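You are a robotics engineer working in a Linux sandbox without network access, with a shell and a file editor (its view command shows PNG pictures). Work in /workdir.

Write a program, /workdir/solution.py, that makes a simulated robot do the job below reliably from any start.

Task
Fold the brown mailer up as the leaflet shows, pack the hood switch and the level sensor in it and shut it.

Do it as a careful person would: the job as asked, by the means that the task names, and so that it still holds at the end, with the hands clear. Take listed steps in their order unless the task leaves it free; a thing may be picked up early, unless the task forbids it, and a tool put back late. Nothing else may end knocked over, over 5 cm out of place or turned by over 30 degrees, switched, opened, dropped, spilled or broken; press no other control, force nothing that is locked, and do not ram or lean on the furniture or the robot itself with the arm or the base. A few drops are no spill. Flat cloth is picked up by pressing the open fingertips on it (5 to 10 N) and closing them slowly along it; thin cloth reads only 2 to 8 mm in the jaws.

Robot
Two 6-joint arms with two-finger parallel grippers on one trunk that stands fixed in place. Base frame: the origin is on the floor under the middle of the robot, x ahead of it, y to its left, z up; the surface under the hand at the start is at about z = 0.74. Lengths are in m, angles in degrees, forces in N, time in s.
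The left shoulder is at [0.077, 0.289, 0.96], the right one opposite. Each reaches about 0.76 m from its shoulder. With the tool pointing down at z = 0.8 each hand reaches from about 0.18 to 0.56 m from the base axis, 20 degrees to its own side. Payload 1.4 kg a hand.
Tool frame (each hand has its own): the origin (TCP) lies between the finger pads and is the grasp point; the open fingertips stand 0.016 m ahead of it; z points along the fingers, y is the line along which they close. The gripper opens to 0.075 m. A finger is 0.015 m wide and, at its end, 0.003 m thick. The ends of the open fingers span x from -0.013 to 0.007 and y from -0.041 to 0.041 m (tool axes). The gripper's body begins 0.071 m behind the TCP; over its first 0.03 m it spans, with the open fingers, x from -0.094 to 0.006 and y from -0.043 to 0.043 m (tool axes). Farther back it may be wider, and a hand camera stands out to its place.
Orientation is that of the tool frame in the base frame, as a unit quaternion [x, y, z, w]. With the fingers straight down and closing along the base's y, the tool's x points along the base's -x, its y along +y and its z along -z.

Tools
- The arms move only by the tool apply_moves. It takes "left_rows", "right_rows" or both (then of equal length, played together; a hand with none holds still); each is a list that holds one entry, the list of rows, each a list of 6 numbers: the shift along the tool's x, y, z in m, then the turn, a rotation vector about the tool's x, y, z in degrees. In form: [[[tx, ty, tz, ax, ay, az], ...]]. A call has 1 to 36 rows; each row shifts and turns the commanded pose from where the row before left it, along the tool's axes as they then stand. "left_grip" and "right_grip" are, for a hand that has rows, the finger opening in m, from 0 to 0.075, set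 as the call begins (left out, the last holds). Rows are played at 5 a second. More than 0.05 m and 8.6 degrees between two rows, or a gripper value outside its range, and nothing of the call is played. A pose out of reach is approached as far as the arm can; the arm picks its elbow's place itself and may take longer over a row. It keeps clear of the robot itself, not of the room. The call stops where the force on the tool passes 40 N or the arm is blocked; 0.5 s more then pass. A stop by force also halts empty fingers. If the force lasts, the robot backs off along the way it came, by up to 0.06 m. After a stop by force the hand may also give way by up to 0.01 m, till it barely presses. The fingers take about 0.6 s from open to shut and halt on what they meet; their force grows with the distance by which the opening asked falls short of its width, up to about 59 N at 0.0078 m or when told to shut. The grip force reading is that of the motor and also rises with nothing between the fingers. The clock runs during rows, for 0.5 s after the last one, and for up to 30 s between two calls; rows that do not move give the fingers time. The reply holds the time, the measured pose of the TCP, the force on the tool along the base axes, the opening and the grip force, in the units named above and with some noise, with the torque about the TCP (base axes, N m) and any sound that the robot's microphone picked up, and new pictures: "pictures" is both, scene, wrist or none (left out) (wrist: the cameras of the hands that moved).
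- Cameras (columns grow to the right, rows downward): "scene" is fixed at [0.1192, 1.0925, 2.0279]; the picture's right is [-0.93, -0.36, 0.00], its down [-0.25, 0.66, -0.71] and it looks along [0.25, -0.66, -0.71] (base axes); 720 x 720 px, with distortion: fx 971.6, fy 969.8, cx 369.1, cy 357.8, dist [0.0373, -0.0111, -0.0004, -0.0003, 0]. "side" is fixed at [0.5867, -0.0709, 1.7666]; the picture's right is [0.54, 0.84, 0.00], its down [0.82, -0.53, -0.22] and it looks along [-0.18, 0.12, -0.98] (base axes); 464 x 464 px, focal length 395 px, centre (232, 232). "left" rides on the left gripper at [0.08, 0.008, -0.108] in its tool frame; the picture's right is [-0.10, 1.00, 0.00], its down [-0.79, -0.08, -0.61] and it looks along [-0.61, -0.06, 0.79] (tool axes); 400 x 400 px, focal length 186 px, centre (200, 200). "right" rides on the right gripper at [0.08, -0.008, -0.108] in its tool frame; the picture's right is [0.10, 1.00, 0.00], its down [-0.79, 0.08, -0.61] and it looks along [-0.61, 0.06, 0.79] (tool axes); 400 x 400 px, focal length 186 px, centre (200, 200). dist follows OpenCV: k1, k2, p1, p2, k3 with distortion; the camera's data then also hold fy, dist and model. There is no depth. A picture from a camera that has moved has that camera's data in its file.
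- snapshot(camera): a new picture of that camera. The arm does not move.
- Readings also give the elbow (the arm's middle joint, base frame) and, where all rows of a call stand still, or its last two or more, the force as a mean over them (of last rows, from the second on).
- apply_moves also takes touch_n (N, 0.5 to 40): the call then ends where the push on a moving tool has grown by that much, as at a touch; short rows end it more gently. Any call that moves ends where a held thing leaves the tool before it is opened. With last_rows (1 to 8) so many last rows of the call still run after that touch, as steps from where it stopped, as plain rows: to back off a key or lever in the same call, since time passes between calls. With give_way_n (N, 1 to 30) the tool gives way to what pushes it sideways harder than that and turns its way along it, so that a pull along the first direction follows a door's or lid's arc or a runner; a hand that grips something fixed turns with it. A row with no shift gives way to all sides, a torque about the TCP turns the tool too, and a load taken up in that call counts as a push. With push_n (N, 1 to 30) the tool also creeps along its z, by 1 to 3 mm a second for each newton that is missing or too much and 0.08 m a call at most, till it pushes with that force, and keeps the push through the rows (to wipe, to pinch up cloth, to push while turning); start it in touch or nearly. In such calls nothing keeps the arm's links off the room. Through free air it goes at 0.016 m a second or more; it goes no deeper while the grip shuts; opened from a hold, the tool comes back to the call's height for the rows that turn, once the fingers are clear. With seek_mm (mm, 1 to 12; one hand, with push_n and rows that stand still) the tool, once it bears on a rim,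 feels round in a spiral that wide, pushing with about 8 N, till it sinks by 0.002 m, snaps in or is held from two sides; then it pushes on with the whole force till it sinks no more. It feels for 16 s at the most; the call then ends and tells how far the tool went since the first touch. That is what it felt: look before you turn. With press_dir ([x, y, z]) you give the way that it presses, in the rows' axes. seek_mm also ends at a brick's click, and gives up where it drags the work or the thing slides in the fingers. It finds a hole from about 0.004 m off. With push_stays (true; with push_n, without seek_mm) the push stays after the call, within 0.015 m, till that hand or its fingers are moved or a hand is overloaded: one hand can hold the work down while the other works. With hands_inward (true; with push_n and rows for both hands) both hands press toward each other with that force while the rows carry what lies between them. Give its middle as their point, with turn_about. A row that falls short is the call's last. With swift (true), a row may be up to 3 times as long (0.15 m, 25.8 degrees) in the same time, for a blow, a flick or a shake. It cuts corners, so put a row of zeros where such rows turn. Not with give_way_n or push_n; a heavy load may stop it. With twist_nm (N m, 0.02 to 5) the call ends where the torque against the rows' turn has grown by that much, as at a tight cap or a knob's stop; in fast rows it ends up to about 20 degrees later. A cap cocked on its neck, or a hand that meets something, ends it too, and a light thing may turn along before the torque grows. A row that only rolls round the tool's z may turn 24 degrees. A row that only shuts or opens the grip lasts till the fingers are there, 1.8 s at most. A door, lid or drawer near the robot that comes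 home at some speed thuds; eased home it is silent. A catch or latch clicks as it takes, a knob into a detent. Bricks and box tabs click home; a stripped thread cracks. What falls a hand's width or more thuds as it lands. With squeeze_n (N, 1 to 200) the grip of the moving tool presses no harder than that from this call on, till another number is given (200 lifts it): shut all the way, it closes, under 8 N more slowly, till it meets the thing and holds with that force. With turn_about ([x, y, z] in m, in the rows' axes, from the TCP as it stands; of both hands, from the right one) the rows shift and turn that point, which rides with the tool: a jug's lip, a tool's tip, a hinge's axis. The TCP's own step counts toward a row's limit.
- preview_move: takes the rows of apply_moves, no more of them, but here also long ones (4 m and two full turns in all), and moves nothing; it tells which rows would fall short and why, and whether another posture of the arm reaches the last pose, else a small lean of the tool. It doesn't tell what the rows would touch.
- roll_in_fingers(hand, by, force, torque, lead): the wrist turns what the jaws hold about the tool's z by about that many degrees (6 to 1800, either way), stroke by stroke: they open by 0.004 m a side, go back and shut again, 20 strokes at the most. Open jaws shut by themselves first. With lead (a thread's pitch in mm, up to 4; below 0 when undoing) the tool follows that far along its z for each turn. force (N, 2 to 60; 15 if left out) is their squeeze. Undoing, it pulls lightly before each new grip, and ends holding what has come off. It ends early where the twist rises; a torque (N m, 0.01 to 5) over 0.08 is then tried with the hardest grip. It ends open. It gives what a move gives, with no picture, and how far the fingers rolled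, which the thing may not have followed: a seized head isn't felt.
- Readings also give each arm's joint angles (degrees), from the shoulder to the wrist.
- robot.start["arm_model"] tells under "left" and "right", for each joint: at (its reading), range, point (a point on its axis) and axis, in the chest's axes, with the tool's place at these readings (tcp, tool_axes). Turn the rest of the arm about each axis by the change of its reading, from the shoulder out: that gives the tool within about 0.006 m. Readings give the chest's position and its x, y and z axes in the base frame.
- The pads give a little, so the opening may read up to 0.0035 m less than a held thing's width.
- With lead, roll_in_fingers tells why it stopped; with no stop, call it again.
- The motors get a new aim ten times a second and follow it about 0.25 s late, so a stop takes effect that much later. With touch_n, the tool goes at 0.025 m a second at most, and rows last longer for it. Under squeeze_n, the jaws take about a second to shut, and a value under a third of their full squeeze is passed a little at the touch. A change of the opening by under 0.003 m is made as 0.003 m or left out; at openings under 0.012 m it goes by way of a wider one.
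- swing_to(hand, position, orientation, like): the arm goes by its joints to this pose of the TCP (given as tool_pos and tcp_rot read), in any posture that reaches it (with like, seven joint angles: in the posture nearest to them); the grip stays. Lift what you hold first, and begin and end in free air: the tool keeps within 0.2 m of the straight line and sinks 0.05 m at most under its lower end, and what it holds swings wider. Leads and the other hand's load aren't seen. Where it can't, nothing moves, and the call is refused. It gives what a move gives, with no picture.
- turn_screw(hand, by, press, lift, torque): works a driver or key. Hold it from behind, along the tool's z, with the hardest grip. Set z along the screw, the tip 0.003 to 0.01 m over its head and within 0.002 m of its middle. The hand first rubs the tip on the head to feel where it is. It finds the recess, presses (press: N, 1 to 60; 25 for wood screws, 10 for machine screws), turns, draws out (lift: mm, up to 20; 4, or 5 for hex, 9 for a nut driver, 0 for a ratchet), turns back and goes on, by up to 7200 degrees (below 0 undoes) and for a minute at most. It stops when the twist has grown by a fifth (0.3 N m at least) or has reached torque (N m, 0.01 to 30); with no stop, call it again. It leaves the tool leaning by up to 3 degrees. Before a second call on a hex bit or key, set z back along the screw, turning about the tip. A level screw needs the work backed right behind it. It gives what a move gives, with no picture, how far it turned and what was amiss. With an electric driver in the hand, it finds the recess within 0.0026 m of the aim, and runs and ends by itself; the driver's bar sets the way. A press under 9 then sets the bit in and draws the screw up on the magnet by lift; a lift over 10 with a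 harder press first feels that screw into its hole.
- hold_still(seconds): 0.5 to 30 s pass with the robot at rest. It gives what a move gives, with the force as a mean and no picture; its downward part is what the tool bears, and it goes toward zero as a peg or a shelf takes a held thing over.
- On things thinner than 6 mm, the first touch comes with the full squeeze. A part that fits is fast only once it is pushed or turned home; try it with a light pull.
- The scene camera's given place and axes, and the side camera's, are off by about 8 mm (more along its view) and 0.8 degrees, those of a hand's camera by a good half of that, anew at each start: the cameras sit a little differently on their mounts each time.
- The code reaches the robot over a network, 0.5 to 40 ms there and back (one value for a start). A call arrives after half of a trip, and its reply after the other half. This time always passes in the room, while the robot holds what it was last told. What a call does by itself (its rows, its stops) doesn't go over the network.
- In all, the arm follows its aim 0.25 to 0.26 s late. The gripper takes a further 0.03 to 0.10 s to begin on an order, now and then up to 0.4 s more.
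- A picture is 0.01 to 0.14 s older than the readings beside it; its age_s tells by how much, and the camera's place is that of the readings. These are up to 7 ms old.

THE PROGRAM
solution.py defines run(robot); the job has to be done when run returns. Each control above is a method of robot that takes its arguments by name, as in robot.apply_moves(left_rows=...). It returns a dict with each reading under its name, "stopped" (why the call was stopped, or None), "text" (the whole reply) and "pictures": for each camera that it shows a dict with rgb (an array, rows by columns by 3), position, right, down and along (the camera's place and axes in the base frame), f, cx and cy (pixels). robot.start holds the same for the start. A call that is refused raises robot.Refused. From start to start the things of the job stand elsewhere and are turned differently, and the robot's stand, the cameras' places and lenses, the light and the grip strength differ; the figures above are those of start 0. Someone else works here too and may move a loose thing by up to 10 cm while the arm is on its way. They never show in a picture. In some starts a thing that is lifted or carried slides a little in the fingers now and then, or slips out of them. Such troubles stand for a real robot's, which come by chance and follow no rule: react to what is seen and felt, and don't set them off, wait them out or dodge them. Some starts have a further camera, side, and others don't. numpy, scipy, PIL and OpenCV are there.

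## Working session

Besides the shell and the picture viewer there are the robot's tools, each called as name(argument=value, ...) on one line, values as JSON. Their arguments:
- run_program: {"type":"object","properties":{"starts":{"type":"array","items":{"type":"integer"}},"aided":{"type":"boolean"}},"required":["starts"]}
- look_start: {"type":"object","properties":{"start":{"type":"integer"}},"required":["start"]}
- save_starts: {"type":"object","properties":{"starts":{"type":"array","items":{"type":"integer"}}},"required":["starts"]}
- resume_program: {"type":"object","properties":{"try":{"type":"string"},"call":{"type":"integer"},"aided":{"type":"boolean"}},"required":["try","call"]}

Start 0 reads:
time_s: 0.0
left_tool_pos: [0.3247, 0.0939, 0.9502]
left_tcp_rot: [0.004, 1.0, 0.002, 0.009]
left_contact_force: [0.5, 0.7, 0.6]
left_moment: [0.03, 0.0, 0.0]
left_gripper_width: 0.075
left_gripper_force: 0.0
left_joint angles: [34.1, 21.4, 0.0, 85.6, 72.2, 90.7, 33.6]
left_elbow: [0.1559, 0.235, 1.2058]
right_tool_pos: [0.3075, -0.1293, 0.9507]
right_tcp_rot: [-0.005, 1.0, 0.011, 0.001]
right_contact_force: [-0.4, -0.1, 0.7]
right_moment: [0.01, 0.0, -0.01]
right_gripper_width: 0.075
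right_gripper_force: 0.1
right_joint angles: [29.9, 14.0, 0.0, 95.5, 69.8, 89.0, 29.3]
right_elbow: [0.133, -0.258, 1.216]
chest position: [-0.0001, 0.0001, 0.9599]
chest axes: [[1.0, 0.0, 0.0], [0.0, 1.0, 0.0], [0.0, 0.0, 1.0]]
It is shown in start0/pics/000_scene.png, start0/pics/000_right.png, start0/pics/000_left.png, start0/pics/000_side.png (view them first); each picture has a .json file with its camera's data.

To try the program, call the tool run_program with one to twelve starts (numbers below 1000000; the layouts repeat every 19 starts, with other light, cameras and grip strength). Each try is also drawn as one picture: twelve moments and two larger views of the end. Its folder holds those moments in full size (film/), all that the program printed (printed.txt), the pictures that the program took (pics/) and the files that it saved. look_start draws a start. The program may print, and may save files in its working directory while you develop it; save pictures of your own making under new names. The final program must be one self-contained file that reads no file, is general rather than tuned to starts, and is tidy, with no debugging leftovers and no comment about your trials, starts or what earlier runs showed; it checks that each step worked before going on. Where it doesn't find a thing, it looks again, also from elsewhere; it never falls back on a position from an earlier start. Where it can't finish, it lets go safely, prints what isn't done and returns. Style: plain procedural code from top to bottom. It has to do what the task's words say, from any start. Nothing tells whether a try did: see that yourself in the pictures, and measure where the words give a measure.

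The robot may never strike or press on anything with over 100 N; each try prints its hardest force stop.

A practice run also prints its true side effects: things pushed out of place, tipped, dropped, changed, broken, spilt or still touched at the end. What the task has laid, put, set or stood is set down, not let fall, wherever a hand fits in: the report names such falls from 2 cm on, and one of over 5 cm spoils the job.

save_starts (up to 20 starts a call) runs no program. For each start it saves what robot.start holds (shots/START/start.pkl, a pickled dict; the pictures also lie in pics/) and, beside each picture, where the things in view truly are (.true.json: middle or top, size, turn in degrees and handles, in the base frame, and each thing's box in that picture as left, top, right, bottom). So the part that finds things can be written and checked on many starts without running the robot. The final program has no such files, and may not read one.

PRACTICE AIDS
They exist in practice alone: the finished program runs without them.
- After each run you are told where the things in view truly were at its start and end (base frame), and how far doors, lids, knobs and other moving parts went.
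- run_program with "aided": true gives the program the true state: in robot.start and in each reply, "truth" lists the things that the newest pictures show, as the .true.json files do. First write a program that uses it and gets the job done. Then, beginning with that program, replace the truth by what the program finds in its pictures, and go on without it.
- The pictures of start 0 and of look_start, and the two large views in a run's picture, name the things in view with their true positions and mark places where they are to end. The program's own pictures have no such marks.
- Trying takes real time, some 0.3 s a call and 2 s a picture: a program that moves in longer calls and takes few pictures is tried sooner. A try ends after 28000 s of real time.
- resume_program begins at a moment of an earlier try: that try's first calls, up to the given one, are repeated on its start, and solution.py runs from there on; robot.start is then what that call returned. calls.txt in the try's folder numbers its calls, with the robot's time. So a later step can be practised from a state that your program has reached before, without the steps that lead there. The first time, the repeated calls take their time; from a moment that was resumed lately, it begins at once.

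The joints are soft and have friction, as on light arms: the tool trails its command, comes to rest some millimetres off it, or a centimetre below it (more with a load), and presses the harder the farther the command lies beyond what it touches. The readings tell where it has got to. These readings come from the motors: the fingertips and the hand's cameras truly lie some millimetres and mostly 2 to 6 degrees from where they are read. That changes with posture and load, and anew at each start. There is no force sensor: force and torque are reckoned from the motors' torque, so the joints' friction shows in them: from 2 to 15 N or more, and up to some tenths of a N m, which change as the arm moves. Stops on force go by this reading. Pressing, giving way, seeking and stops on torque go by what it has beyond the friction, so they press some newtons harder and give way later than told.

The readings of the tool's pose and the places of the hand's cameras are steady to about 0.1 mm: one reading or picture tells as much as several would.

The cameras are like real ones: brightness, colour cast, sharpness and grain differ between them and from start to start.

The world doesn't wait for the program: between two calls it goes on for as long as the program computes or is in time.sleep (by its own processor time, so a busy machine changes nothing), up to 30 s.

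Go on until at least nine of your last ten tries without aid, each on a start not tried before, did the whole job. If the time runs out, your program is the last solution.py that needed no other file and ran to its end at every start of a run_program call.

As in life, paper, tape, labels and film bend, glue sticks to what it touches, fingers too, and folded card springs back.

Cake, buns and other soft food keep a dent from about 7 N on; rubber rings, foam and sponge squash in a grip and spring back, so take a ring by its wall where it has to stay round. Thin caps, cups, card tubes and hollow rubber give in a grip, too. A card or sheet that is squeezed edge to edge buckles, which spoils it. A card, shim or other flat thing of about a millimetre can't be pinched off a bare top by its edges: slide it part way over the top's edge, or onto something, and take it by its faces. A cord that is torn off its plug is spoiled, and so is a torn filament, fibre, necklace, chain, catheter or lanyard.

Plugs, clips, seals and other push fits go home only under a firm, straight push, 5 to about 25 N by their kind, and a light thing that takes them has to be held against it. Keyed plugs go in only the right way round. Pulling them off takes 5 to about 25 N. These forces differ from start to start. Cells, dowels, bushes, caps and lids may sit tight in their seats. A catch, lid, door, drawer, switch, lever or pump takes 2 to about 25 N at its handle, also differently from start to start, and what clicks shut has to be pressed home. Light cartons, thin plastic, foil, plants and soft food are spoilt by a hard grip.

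```bash
cd /workdir; ls -laR . | head -50; for f in start0/pics/*.json; do echo $f; cat $f; echo; done; nproc; free -g; python3 -V
```

```text
.:
total 16
drwxr-xr-x  4 agent agent 4096 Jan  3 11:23 .
drwxr-xr-x 22 root  root  4096 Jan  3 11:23 ..
drwxr-xr-x  2 agent agent 4096 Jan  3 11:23 pics
drwxr-xr-x  3 agent agent 4096 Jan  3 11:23 start0

./pics:
total 8
drwxr-xr-x 2 agent agent 4096 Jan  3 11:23 .
drwxr-xr-x 4 agent agent 4096 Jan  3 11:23 ..

./start0:
total 12
drwxr-xr-x 3 agent agent 4096 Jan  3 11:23 .
drwxr-xr-x 4 agent agent 4096 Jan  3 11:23 ..
drwxr-xr-x 2 agent agent 4096 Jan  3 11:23 pics

./start0/pics:
total 1528
drwxr-xr-x 2 agent agent   4096 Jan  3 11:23 .
drwxr-xr-x 3 agent agent   4096 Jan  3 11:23 ..
-rw-r--r-- 1 agent agent    197 Jan  1  1970 000_left.json
-rw-r--r-- 1 agent agent 242580 Jan  1  1970 000_left.png
-rw-r--r-- 1 agent agent    197 Jan  1  1970 000_right.json
-rw-r--r-- 1 agent agent 237298 Jan  1  1970 000_right.png
-rw-r--r-- 1 agent agent    279 Jan  1  1970 000_scene.json
-rw-r--r-- 1 agent agent 705570 Jan  1  1970 000_scene.png
-rw-r--r-- 1 agent agent    198 Jan  1  1970 000_side.json
-rw-r--r-- 1 agent agent 344836 Jan  1  1970 000_side.png
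start0/pics/000_left.json
{"position": [0.2436, 0.1021, 1.0567], "right": [0.1052, 0.9944, 0.0044], "down": [0.776, -0.0849, 0.6249], "along": [0.6218, -0.0623, -0.7807], "f": 186.5, "cx": 200.0, "cy": 200.0, "age_s": 0.05}
start0/pics/000_right.json
{"position": [0.2272, -0.1401, 1.0581], "right": [-0.1073, 0.994, 0.0219], "down": [0.7857, 0.0713, 0.6145], "along": [0.6092, 0.083, -0.7886], "f": 186.5, "cx": 200.0, "cy": 200.0, "age_s": 0.026}
start0/pics/000_scene.json
{"position": [0.1192, 1.0925, 2.0279], "right": [-0.9339, -0.3576, 0.0], "down": [-0.2523, 0.6588, -0.7087], "along": [0.2534, -0.6619, -0.7055], "f": 971.6, "cx": 369.1, "cy": 357.8, "fy": 969.8, "dist": [0.0373, -0.0111, -0.0004, -0.0003, 0], "model": "radial", "age_s": 0.069}
start0/pics/000_side.json
{"position": [0.5867, -0.0709, 1.7666], "right": [0.5431, 0.8396, 0.0], "down": [0.8198, -0.5303, -0.2158], "along": [-0.1812, 0.1172, -0.9764], "f": 395.3, "cx": 232.0, "cy": 232.0, "age_s": 0.091}
2
               total        used        free      shared  buff/cache   available
Mem:               3           0           3           0           0           3
Swap:              0           0           0
Python 3.13.15
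```

View /workdir/start0/pics/000_scene.png

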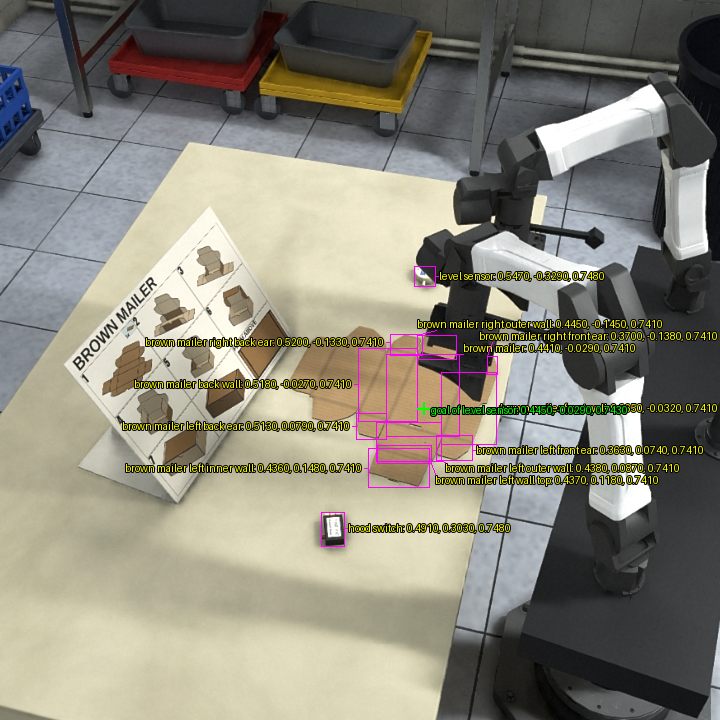

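View /workdir/start0/pics/000_right.png

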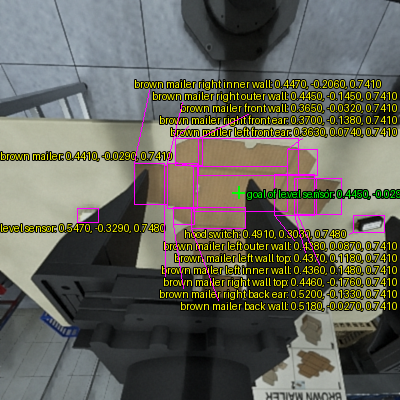

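View /workdir/start0/pics/000_left.png

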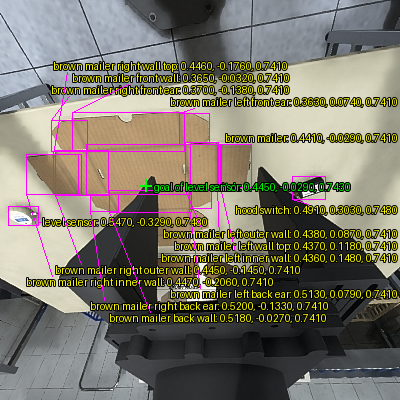

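View /workdir/start0/pics/000_side.png

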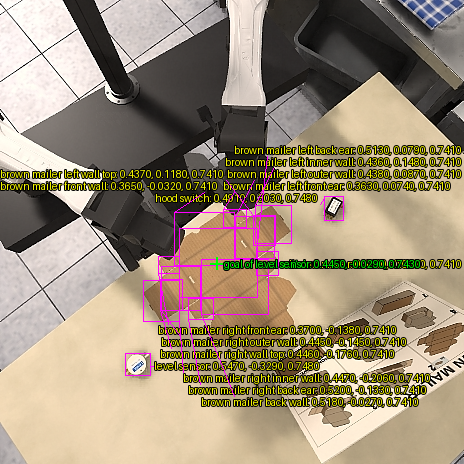

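save_starts(starts=[0,1,2,3,4,5,6,7,8,9,10,11,12,13,14,15,16,17,18])

```text
shots/0: start.pkl, pics/000_scene.true.json, pics/000_right.true.json, pics/000_left.true.json, pics/000_side.true.json
shots/1: start.pkl, pics/000_scene.true.json, pics/000_right.true.json, pics/000_left.true.json, pics/000_side.true.json
shots/2: start.pkl, pics/000_scene.true.json, pics/000_right.true.json, pics/000_left.true.json, pics/000_side.true.json
shots/3: start.pkl, pics/000_scene.true.json, pics/000_right.true.json, pics/000_left.true.json, pics/000_side.true.json
shots/4: start.pkl, pics/000_scene.true.json, pics/000_right.true.json, pics/000_left.true.json, pics/000_side.true.json
shots/5: start.pkl, pics/000_scene.true.json, pics/000_right.true.json, pics/000_left.true.json, pics/000_side.true.json
shots/6: start.pkl, pics/000_scene.true.json, pics/000_right.true.json, pics/000_left.true.json, pics/000_side.true.json
shots/7: start.pkl, pics/000_scene.true.json, pics/000_right.true.json, pics/000_left.true.json, pics/000_side.true.json
shots/8: start.pkl, pics/000_scene.true.json, pics/000_right.true.json, pics/000_left.true.json, pics/000_side.true.json
shots/9: start.pkl, pics/000_scene.true.json, pics/000_right.true.json, pics/000_left.true.json, pics/000_side.true.json
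shots/10: start.pkl, pics/000_scene.true.json, pics/000_right.true.json, pics/000_left.true.json, pics/000_side.true.json
shots/11: start.pkl, pics/000_scene.true.json, pics/000_right.true.json, pics/000_left.true.json, pics/000_side.true.json
shots/12: start.pkl, pics/000_scene.true.json, pics/000_right.true.json, pics/000_left.true.json, pics/000_side.true.json
shots/13: start.pkl, pics/000_scene.true.json, pics/000_right.true.json, pics/000_left.true.json, pics/000_side.true.json
shots/14: start.pkl, pics/000_scene.true.json, pics/000_right.true.json, pics/000_left.true.json, pics/000_side.true.json
shots/15: start.pkl, pics/000_scene.true.json, pics/000_right.true.json, pics/000_left.true.json, pics/000_side.true.json
shots/16: start.pkl, pics/000_scene.true.json, pics/000_right.true.json, pics/000_left.true.json, pics/000_side.true.json
shots/17: start.pkl, pics/000_scene.true.json, pics/000_right.true.json, pics/000_left.true.json, pics/000_side.true.json
shots/18: start.pkl, pics/000_scene.true.json, pics/000_right.true.json, pics/000_left.true.json, pics/000_side.true.json
```

```bash
cd /workdir; ls -R shots/0; cat shots/0/pics/000_scene.true.json; echo; python3 -c "
import pickle
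d=pickle.load(open('shots/0/start.pkl','rb'))
for k,v in d.items():
    if k=='pictures':
        for c,p in v.items():
            print(c,{a:(b if a!='rgb' else b.shape) for a,b in p.items()})
    else: print(k,':',v)
"; pip list 2>/dev/null
```

```text
shots/0:
pics
start.pkl

shots/0/pics:
000_left.json
000_left.png
000_left.true.json
000_right.json
000_right.png
000_right.true.json
000_scene.json
000_scene.png
000_scene.true.json
000_side.json
000_side.png
000_side.true.json
{"time_s": 0.0, "things": [{"name": "brown mailer", "centre": [0.441, -0.029, 0.741], "size": [0.176, 0.098, 0.003], "yaw": -88.0, "tilt": 0, "foot_top_z": [0.74, 0.743], "box": [386, 354, 459, 436]}, {"name": "hood switch", "centre": [0.491, 0.303, 0.748], "size": [0.057, 0.036, 0.016], "yaw": -63.0, "tilt": 0, "foot_top_z": [0.74, 0.756], "box": [321, 512, 344, 546]}, {"name": "brown mailer inside", "top": [0.445, -0.029, 0.743], "size": [0.132, 0.071], "yaw": -88.0}, {"name": "level sensor", "centre": [0.547, -0.329, 0.748], "size": [0.068, 0.048, 0.017], "yaw": -83.0, "tilt": 0, "foot_top_z": [0.74, 0.757], "box": [414, 266, 435, 286]}, {"name": "brown mailer left front ear", "centre": [0.363, 0.074, 0.741], "handles": [[0.366, 0.09, 0.741]], "moves": "turns", "axis": [1.0, 0.03, 0.0], "pivot": [0.361, 0.053, 0.741], "now": -0.0, "shut_open": [90.0, 0.0], "box": [436, 435, 472, 460]}, {"name": "brown mailer right front ear", "centre": [0.37, -0.138, 0.741], "handles": [[0.374, -0.153, 0.741]], "moves": "turns", "axis": [-1.0, -0.03, 0.0], "pivot": [0.367, -0.117, 0.741], "now": -0.0, "shut_open": [90.0, 0.0], "box": [487, 356, 497, 374]}, {"name": "brown mailer left outer wall", "centre": [0.438, 0.087, 0.741], "moves": "turns", "axis": [1.0, 0.03, 0.0], "pivot": [0.438, 0.059, 0.741], "now":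 -0.0, "shut_open": [90.0, 0.0], "box": [376, 422, 441, 461]}, {"name": "brown mailer front wall", "centre": [0.365, -0.032, 0.741], "moves": "turns", "axis": [-0.03, 1.0, 0.0], "pivot": [0.392, -0.031, 0.741], "now": 0.0, "shut_open": [90.0, 0.0], "box": [441, 372, 496, 444]}, {"name": "brown mailer left wall top", "centre": [0.437, 0.118, 0.741], "moves": "turns", "axis": [1.0, 0.03, 0.0], "pivot": [0.437, 0.114, 0.741], "now": -0.0, "shut_open": [90.0, 0.0], "box": [377, 445, 431, 463]}, {"name": "brown mailer left inner wall", "centre": [0.436, 0.148, 0.741], "handles": [[0.435, 0.167, 0.741]], "moves": "turns", "axis": [1.0, 0.03, 0.0], "pivot": [0.436, 0.121, 0.741], "now": -0.0, "shut_open": [90.0, 0.0], "box": [368, 448, 429, 487]}, {"name": "brown mailer right outer wall", "centre": [0.445, -0.145, 0.741], "moves": "turns", "axis": [-1.0, -0.03, 0.0], "pivot": [0.444, -0.117, 0.741], "now": -0.0, "shut_open": [90.0, 0.0], "box": [417, 335, 456, 359]}, {"name": "brown mailer right wall top", "centre": [0.446, -0.176, 0.741], "moves": "turns", "axis": [-1.0, -0.03, 0.0], "pivot": [0.446, -0.172, 0.741], "now": -0.0, "shut_open": [90.0, 0.0]}, {"name": "brown mailer right inner wall", "centre": [0.447, -0.206, 0.741], "handles": [[0.448, -0.225, 0.741]], "moves": "turns", "axis": [-1.0, -0.03, 0.0], "pivot": [0.446, -0.179, 0.741], "now": -0.0, "shut_open": [90.0, 0.0]}, {"name": "brown mailer left back ear", "centre": [0.513, 0.079, 0.741], "handles": [[0.509, 0.095, 0.741]], "moves": "turns", "axis": [1.0, 0.03, 0.0], "pivot": [0.516, 0.058, 0.741], "now": 0.0, "shut_open": [90.0, 0.0], "box": [356, 413, 386, 439]}, {"name": "brown mailer right back ear", "centre": [0.52, -0.133, 0.741], "handles": [[0.517, -0.149, 0.741]], "moves": "turns", "axis": [-1.0, -0.03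, 0.0], "pivot": [0.521, -0.112, 0.741], "now": 0.0, "shut_open": [90.0, 0.0], "box": [390, 334, 422, 355]}, {"name": "brown mailer back wall", "centre": [0.518, -0.027, 0.741], "moves": "turns", "axis": [0.03, -1.0, 0.0], "pivot": [0.49, -0.028, 0.741], "now": -0.0, "shut_open": [90.0, 0.0], "box": [358, 348, 417, 421]}]}
stopped : None
text : time_s: 0.0
left_tool_pos: [0.3247, 0.0939, 0.9502]
left_tcp_rot: [0.004, 1.0, 0.002, 0.009]
left_contact_force: [0.5, 0.7, 0.6]
left_moment: [0.03, 0.0, 0.0]
left_gripper_width: 0.075
left_gripper_force: 0.0
left_joint angles: [34.1, 21.4, 0.0, 85.6, 72.2, 90.7, 33.6]
left_elbow: [0.1559, 0.235, 1.2058]
right_tool_pos: [0.3075, -0.1293, 0.9507]
right_tcp_rot: [-0.005, 1.0, 0.011, 0.001]
right_contact_force: [-0.4, -0.1, 0.7]
right_moment: [0.01, 0.0, -0.01]
right_gripper_width: 0.075
right_gripper_force: 0.1
right_joint angles: [29.9, 14.0, 0.0, 95.5, 69.8, 89.0, 29.3]
right_elbow: [0.133, -0.258, 1.216]
chest position: [-0.0001, 0.0001, 0.9599]
chest axes: [[1.0, 0.0, 0.0], [0.0, 1.0, 0.0], [0.0, 0.0, 1.0]]
time_s : 0.0
left_tool_pos : [0.3247, 0.0939, 0.9502]
left_tcp_rot : [0.004, 1.0, 0.002, 0.009]
left_contact_force : [0.5, 0.7, 0.6]
left_moment : [0.03, 0.0, 0.0]
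left_gripper_width : 0.075
left_gripper_force : 0.0
left_joint angles : [34.1, 21.4, 0.0, 85.6, 72.2, 90.7, 33.6]
left_elbow : [0.1559, 0.235, 1.2058]
right_tool_pos : [0.3075, -0.1293, 0.9507]
right_tcp_rot : [-0.005, 1.0, 0.011, 0.001]
right_contact_force : [-0.4, -0.1, 0.7]
right_moment : [0.01, 0.0, -0.01]
right_gripper_width : 0.075
right_gripper_force : 0.1
right_joint angles : [29.9, 14.0, 0.0, 95.5, 69.8, 89.0, 29.3]
right_elbow : [0.133, -0.258, 1.216]
chest position : [-0.0001, 0.0001, 0.9599]
chest axes : [[1.0, 0.0, 0.0], [0.0, 1.0, 0.0], [0.0, 0.0, 1.0]]
scene {'position': array([0.1192, 1.0925, 2.0279]), 'right': array([-0.9339, -0.3576,  0.    ]), 'down': array([-0.2523,  0.6588, -0.7087]), 'along': array([ 0.2534, -0.6619, -0.7055]), 'f': 971.6, 'cx': 369.1, 'cy': 357.8, 'fy': 969.8, 'dist': array([ 0.0373, -0.0111, -0.0004, -0.0003,  0.    ]), 'model': 'radial', 'age_s': 0.069, 'rgb': (720, 720, 3)}
right {'position': array([ 0.2272, -0.1401,  1.0581]), 'right': array([-0.1073,  0.994 ,  0.0219]), 'down': array([0.7857, 0.0713, 0.6145]), 'along': array([ 0.6092,  0.083 , -0.7886]), 'f': 186.5, 'cx': 200.0, 'cy': 200.0, 'age_s': 0.026, 'rgb': (400, 400, 3)}
left {'position': array([0.2436, 0.1021, 1.0567]), 'right': array([0.1052, 0.9944, 0.0044]), 'down': array([ 0.776 , -0.0849,  0.6249]), 'along': array([ 0.6218, -0.0623, -0.7807]), 'f': 186.5, 'cx': 200.0, 'cy': 200.0, 'age_s': 0.05, 'rgb': (400, 400, 3)}
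side {'position': array([ 0.5867, -0.0709,  1.7666]), 'right': array([0.5431, 0.8396, 0.    ]), 'down': array([ 0.8198, -0.5303, -0.2158]), 'along': array([-0.1812,  0.1172, -0.9764]), 'f': 395.3, 'cx': 232.0, 'cy': 232.0, 'age_s': 0.091, 'rgb': (464, 464, 3)}
arm_model : {'left': {'at': [34.1, 21.42, 0.01, 85.61, 72.22, 90.71, 33.64], 'range': [[-148.0, 173.0], [-88.0, 118.0], [0.0, 0.0], [2.0, 175.0], [-88.0, 88.0], [2.0, 178.0], [-118.0, 118.0]], 'point': [[0.06, 0.3, -0.0409], [0.0765, 0.2888, 0.0], [0.0765, 0.2888, 0.0], [0.1564, 0.2347, 0.2458], [0.3649, 0.0936, 0.2314], [0.3984, 0.0709, 0.1579], [0.3664, 0.0931, 0.1221]], 'axis': [[0.0, 0.0, -1.0], [0.5606, 0.8281, 0.0], [0.0, 0.0, 0.0], [0.5606, 0.8281, 0.0], [0.5606, 0.8281, 0.0], [0.828, -0.5605, 0.0131], [-0.0179, -0.003, 0.9998]], 'slides': [False, False, False, False, False, False, False], 'tcp': [0.3247, 0.0939, -0.0097], 'tool_axes': [[-0.9998, 0.0079, -0.0178], [0.0078, 1.0, 0.0031], [0.0179, 0.003, -0.9998]]}, 'right': {'at': [29.89, 14.0, 0.0, 95.49, 69.78, 88.96, 29.34], 'range': [[-148.0, 173.0], [-88.0, 118.0], [0.0, 0.0], [2.0, 175.0], [-88.0, 88.0], [2.0, 178.0], [-118.0, 118.0]], 'point': [[0.06, -0.3, -0.0409], [0.0773, -0.29, 0.0], [0.0773, -0.29, 0.0], [0.1327, -0.2582, 0.2562], [0.3503, -0.1331, 0.231], [0.3853, -0.113, 0.1575], [0.3512, -0.1319, 0.1217]], 'axis': [[0.0, 0.0, 1.0], [-0.4984, 0.8669, 0.0], [0.0, 0.0, 0.0], [-0.4984, 0.8669, 0.0], [-0.4984, 0.8669, 0.0], [-0.8669, -0.4984, -0.0127], [0.002, 0.0221, -0.9998]], 'slides': [False, False, False, False, False, False, False], 'tcp': [0.3074, -0.1294, -0.0094], 'tool_axes': [[-1.0, -0.0097, -0.0022], [-0.0097, 0.9997, 0.0221], [0.002, 0.0221, -0.9998]]}}
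```

View /workdir/shots/0/pics/000_scene.png

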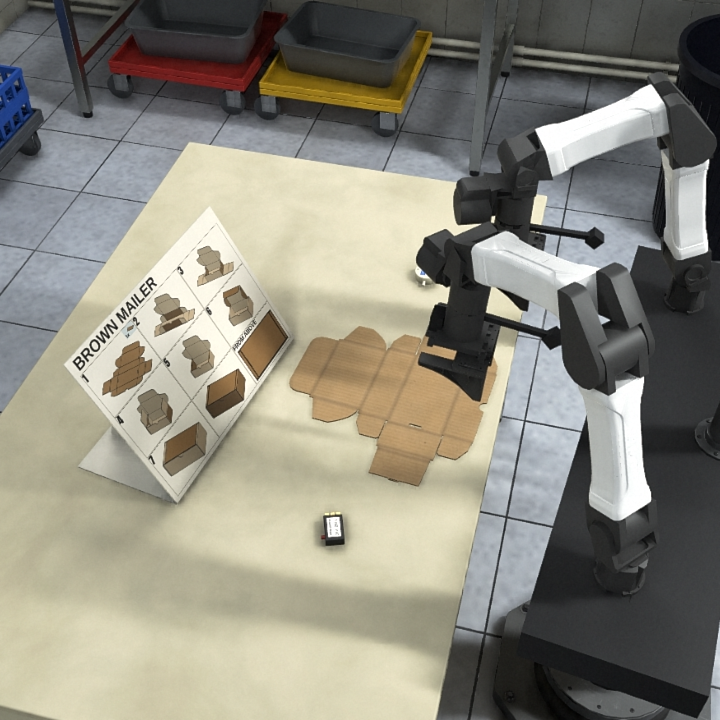

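```bash
cd /workdir; mkdir -p my; cat > my/mont.py <<'E'
import sys,cv2,numpy as np
def mont(files,out,cols,size):
    ims=[]
    for f in files:
        im=cv2.imread(f) if isinstance(f,str) else f
        im=cv2.resize(im,(size,size),interpolation=cv2.INTER_AREA if im.shape[0]>size else cv2.INTER_CUBIC)
        if isinstance(f,str): cv2.putText(im,f[-32:],(3,14),0,0.45,(0,255,255),1)
        ims.append(im)
    while len(ims)%cols: ims.append(np.zeros_like(ims[0]))
    cv2.imwrite(out,np.vstack([np.hstack(ims[i:i+cols]) for i in range(0,len(ims),cols)]))
if __name__=='__main__':
    mont(sys.argv[4:],sys.argv[1],int(sys.argv[2]),int(sys.argv[3]))
E
python3 my/mont.py my/a.png 3 600 $(for i in 1 2 3 4 5 6 7 8 9; do echo shots/$i/pics/000_scene.png; done); python3 my/mont.py my/b.png 3 600 $(for i in 10 11 12 13 14 15 16 17 18; do echo shots/$i/pics/000_scene.png; done)
python3 -c "
import json,glob,pickle
for s in range(19):
    T={}
    for f in glob.glob(f'shots/{s}/pics/*.true.json'):
        for t in json.load(open(f))['things']: T[t['name']]=t
    d=pickle.load(open(f'shots/{s}/start.pkl','rb'))
    print(s,list(d['pictures']),d['chest position'],d['left_tool_pos'],d['right_tool_pos'], d['pictures']['scene']['position'])
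    for n,t in T.items():
        if 'size' in t: print('    ',n,t.get('centre',t.get('top')),t['size'],t['yaw'])
    print('    ',len(T))
"
```

```text
0 ['scene', 'right', 'left', 'side'] [-0.0001, 0.0001, 0.9599] [0.3247, 0.0939, 0.9502] [0.3075, -0.1293, 0.9507] [0.1192 1.0925 2.0279]
     brown mailer [0.441, -0.029, 0.741] [0.176, 0.098, 0.003] -88.0
     hood switch [0.491, 0.303, 0.748] [0.057, 0.036, 0.016] -63.0
     brown mailer inside [0.445, -0.029, 0.743] [0.132, 0.071] -88.0
     level sensor [0.547, -0.329, 0.748] [0.068, 0.048, 0.017] -83.0
     16
1 ['scene', 'right', 'left', 'side'] [-0.0001, 0.0, 0.96] [0.3026, 0.3849, 0.9812] [0.1973, -0.5207, 1.0112] [0.0198 0.3742 1.6362]
     brown mailer [0.371, -0.105, 0.741] [0.176, 0.098, 0.003] -101.0
     hood switch [0.504, 0.081, 0.748] [0.057, 0.036, 0.016] -116.0
     brown mailer inside [0.375, -0.106, 0.743] [0.132, 0.071] -101.0
     level sensor [0.373, -0.487, 0.748] [0.068, 0.048, 0.017] -95.0
     11
2 ['scene', 'right', 'left', 'side'] [-0.0001, 0.0001, 0.9599] [0.2758, 0.444, 0.988] [0.3309, -0.2186, 0.9504] [0.4136 0.654  1.5692]
     brown mailer [0.433, -0.058, 0.741] [0.176, 0.098, 0.003] -134.0
     hood switch [0.63, 0.282, 0.748] [0.057, 0.036, 0.016] -123.0
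     brown mailer inside [0.436, -0.061, 0.743] [0.132, 0.071] -134.0
     level sensor [0.444, -0.333, 0.748] [0.068, 0.048, 0.017] -134.0
     16
3 ['scene', 'right', 'left', 'side'] [0.0001, -0.0001, 0.9601] [0.3134, 0.5439, 0.9524] [0.2716, -0.4481, 0.9682] [0.978  0.6167 1.4972]
     brown mailer [0.43, 0.027, 0.741] [0.176, 0.098, 0.003] -111.0
     hood switch [0.494, 0.356, 0.748] [0.057, 0.036, 0.016] -81.0
     brown mailer inside [0.434, 0.026, 0.743] [0.132, 0.071] -111.0
     level sensor [0.462, -0.303, 0.748] [0.068, 0.048, 0.017] -89.0
     7
4 ['scene', 'right', 'left', 'side'] [-0.0001, 0.0, 0.9601] [0.3158, 0.1015, 0.9519] [0.3717, -0.1899, 0.9511] [ 1.034  -0.0568  1.5735]
     brown mailer [0.389, -0.049, 0.741] [0.176, 0.098, 0.003] -107.0
     hood switch [0.437, 0.308, 0.748] [0.057, 0.036, 0.016] -85.0
     brown mailer inside [0.393, -0.05, 0.743] [0.132, 0.071] -107.0
     level sensor [0.439, -0.324, 0.748] [0.068, 0.048, 0.017] -68.0
     16
5 ['scene', 'right', 'left', 'side'] [-0.0, -0.0001, 0.9599] [0.331, 0.2179, 0.9867] [0.3116, -0.1174, 0.9867] [-0.3094  1.3716  2.3357]
     brown mailer [0.377, 0.068, 0.741] [0.176, 0.098, 0.003] -86.0
     hood switch [0.514, 0.283, 0.748] [0.057, 0.036, 0.016] -94.0
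     brown mailer inside [0.381, 0.068, 0.743] [0.132, 0.071] -86.0
     level sensor [0.358, -0.316, 0.748] [0.068, 0.048, 0.017] -127.0
     16
6 ['scene', 'right', 'left', 'side'] [0.0002, -0.0001, 0.9599] [0.2956, 0.1619, 1.0063] [0.3558, -0.4801, 0.9537] [ 0.4752 -0.6417  1.5901]
     brown mailer [0.443, 0.048, 0.741] [0.176, 0.098, 0.003] -52.0
     hood switch [0.443, 0.412, 0.748] [0.057, 0.036, 0.016] -104.0
     brown mailer inside [0.446, 0.05, 0.743] [0.132, 0.071] -52.0
     level sensor [0.597, -0.2, 0.748] [0.068, 0.048, 0.017] -77.0
     16
7 ['scene', 'right', 'left', 'side'] [0.0, -0.0, 0.9601] [0.2326, 0.4963, 0.9959] [0.2835, -0.4247, 0.9726] [ 0.4499 -0.7485  1.503 ]
     brown mailer [0.466, 0.094, 0.741] [0.176, 0.098, 0.003] -124.0
     hood switch [0.555, 0.365, 0.748] [0.057, 0.036, 0.016] -69.0
     brown mailer inside [0.47, 0.092, 0.743] [0.132, 0.071] -124.0
     level sensor [0.519, -0.228, 0.748] [0.068, 0.048, 0.017] -107.0
     5
8 ['scene', 'right', 'left', 'side'] [-0.0001, 0.0001, 0.96] [0.3072, 0.1298, 0.9505] [0.3087, -0.1222, 0.9509] [0.9206 0.084  1.5713]
     brown mailer [0.309, -0.019, 0.741] [0.176, 0.098, 0.003] -100.0
     hood switch [0.293, 0.318, 0.748] [0.057, 0.036, 0.016] -94.0
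     brown mailer inside [0.313, -0.02, 0.743] [0.132, 0.071] -100.0
     level sensor [0.37, -0.275, 0.748] [0.068, 0.048, 0.017] -117.0
     16
9 ['scene', 'right', 'left', 'side'] [0.0, 0.0001, 0.9598] [0.2924, 0.4057, 0.9489] [0.2956, -0.2627, 0.95] [0.4503 0.6946 1.4785]
     brown mailer [0.463, -0.087, 0.741] [0.176, 0.098, 0.003] -104.0
     hood switch [0.57, 0.149, 0.748] [0.057, 0.036, 0.016] -113.0
     brown mailer inside [0.467, -0.088, 0.743] [0.132, 0.071] -104.0
     level sensor [0.437, -0.504, 0.748] [0.068, 0.048, 0.017] -78.0
     16
10 ['scene', 'right', 'left', 'side'] [0.0, -0.0, 0.9599] [0.3623, 0.4692, 0.951] [0.2812, -0.5709, 0.9529] [ 1.1744 -0.4054  1.4374]
     brown mailer [0.408, -0.105, 0.741] [0.176, 0.098, 0.003] -113.0
     hood switch [0.495, 0.24, 0.748] [0.057, 0.036, 0.016] -106.0
     brown mailer inside [0.412, -0.107, 0.743] [0.132, 0.071] -113.0
     level sensor [0.458, -0.351, 0.748] [0.068, 0.048, 0.017] -88.0
     10
11 ['scene', 'right', 'left', 'side'] [-0.0, 0.0001, 0.9603] [0.3015, 0.3844, 0.9495] [0.3412, -0.3005, 0.9497] [3.0000e-04 3.3000e-01 1.6032e+00]
     brown mailer [0.434, -0.189, 0.741] [0.176, 0.098, 0.003] -66.0
     hood switch [0.536, 0.177, 0.748] [0.057, 0.036, 0.016] -87.0
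     brown mailer inside [0.438, -0.187, 0.743] [0.132, 0.071] -66.0
     level sensor [0.433, -0.431, 0.748] [0.068, 0.048, 0.017] -124.0
     16
12 ['scene', 'right', 'left', 'side'] [-0.0, -0.0, 0.96] [0.3433, 0.2009, 0.95] [0.3198, -0.0901, 0.9516] [0.0453 0.6979 1.4078]
     brown mailer [0.28, 0.053, 0.741] [0.176, 0.098, 0.003] -72.0
     hood switch [0.344, 0.393, 0.748] [0.057, 0.036, 0.016] -66.0
     brown mailer inside [0.284, 0.054, 0.743] [0.132, 0.071] -72.0
     level sensor [0.397, -0.223, 0.748] [0.068, 0.048, 0.017] -98.0
     16
13 ['scene', 'right', 'left', 'side'] [-0.0, -0.0001, 0.96] [0.2606, 0.0856, 1.005] [0.3499, -0.1828, 0.9513] [0.0548 0.6902 1.3524]
     brown mailer [0.34, -0.037, 0.741] [0.176, 0.098, 0.003] -93.0
     hood switch [0.396, 0.359, 0.748] [0.057, 0.036, 0.016] -58.0
     brown mailer inside [0.344, -0.037, 0.743] [0.132, 0.071] -93.0
     level sensor [0.442, -0.24, 0.748] [0.068, 0.048, 0.017] -94.0
     16
14 ['scene', 'right', 'left', 'side'] [0.0001, 0.0002, 0.96] [0.2815, 0.5726, 0.9526] [0.359, -0.4715, 0.9516] [0.1949 0.6273 1.683 ]
     brown mailer [0.397, 0.078, 0.741] [0.176, 0.098, 0.003] -122.0
     hood switch [0.502, 0.39, 0.748] [0.057, 0.036, 0.016] -83.0
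     brown mailer inside [0.4, 0.076, 0.743] [0.132, 0.071] -122.0
     level sensor [0.457, -0.229, 0.748] [0.068, 0.048, 0.017] -83.0
     5
15 ['scene', 'right', 'left', 'side'] [-0.0001, -0.0002, 0.9598] [0.3555, 0.48, 0.9518] [0.2974, -0.1525, 1.0237] [ 0.862  -0.0709  1.6403]
     brown mailer [0.297, -0.065, 0.741] [0.176, 0.098, 0.003] -112.0
     hood switch [0.437, 0.271, 0.748] [0.057, 0.036, 0.016] -98.0
     brown mailer inside [0.301, -0.067, 0.743] [0.132, 0.071] -112.0
     level sensor [0.29, -0.327, 0.748] [0.068, 0.048, 0.017] -116.0
     16
16 ['scene', 'right', 'left', 'side'] [-0.0001, -0.0, 0.96] [0.2632, 0.4673, 0.9748] [0.3065, -0.1263, 0.9941] [0.835  0.348  1.5481]
     brown mailer [0.26, 0.023, 0.741] [0.176, 0.098, 0.003] -101.0
     hood switch [0.403, 0.282, 0.748] [0.057, 0.036, 0.016] -93.0
     brown mailer inside [0.264, 0.023, 0.743] [0.132, 0.071] -101.0
     level sensor [0.275, -0.333, 0.748] [0.068, 0.048, 0.017] -116.0
     16
17 ['scene', 'right', 'left', 'side'] [-0.0, 0.0, 0.9602] [0.3077, 0.2499, 1.0252] [0.2704, -0.0255, 0.951] [ 0.3629 -0.5925  1.4277]
     brown mailer [0.246, 0.059, 0.741] [0.176, 0.098, 0.003] -80.0
     hood switch [0.269, 0.34, 0.748] [0.057, 0.036, 0.016] -92.0
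     brown mailer inside [0.25, 0.059, 0.743] [0.132, 0.071] -80.0
     level sensor [0.395, -0.221, 0.748] [0.068, 0.048, 0.017] -101.0
     16
18 ['scene', 'right', 'left', 'side'] [0.0, -0.0001, 0.9599] [0.2673, 0.0458, 0.9538] [0.3265, -0.2233, 0.95] [0.8566 0.1388 1.5435]
     brown mailer [0.273, -0.097, 0.741] [0.176, 0.098, 0.003] -49.0
     hood switch [0.312, 0.273, 0.748] [0.057, 0.036, 0.016] -56.0
     brown mailer inside [0.276, -0.095, 0.743] [0.132, 0.071] -49.0
     level sensor [0.406, -0.36, 0.748] [0.068, 0.048, 0.017] -89.0
     16
```

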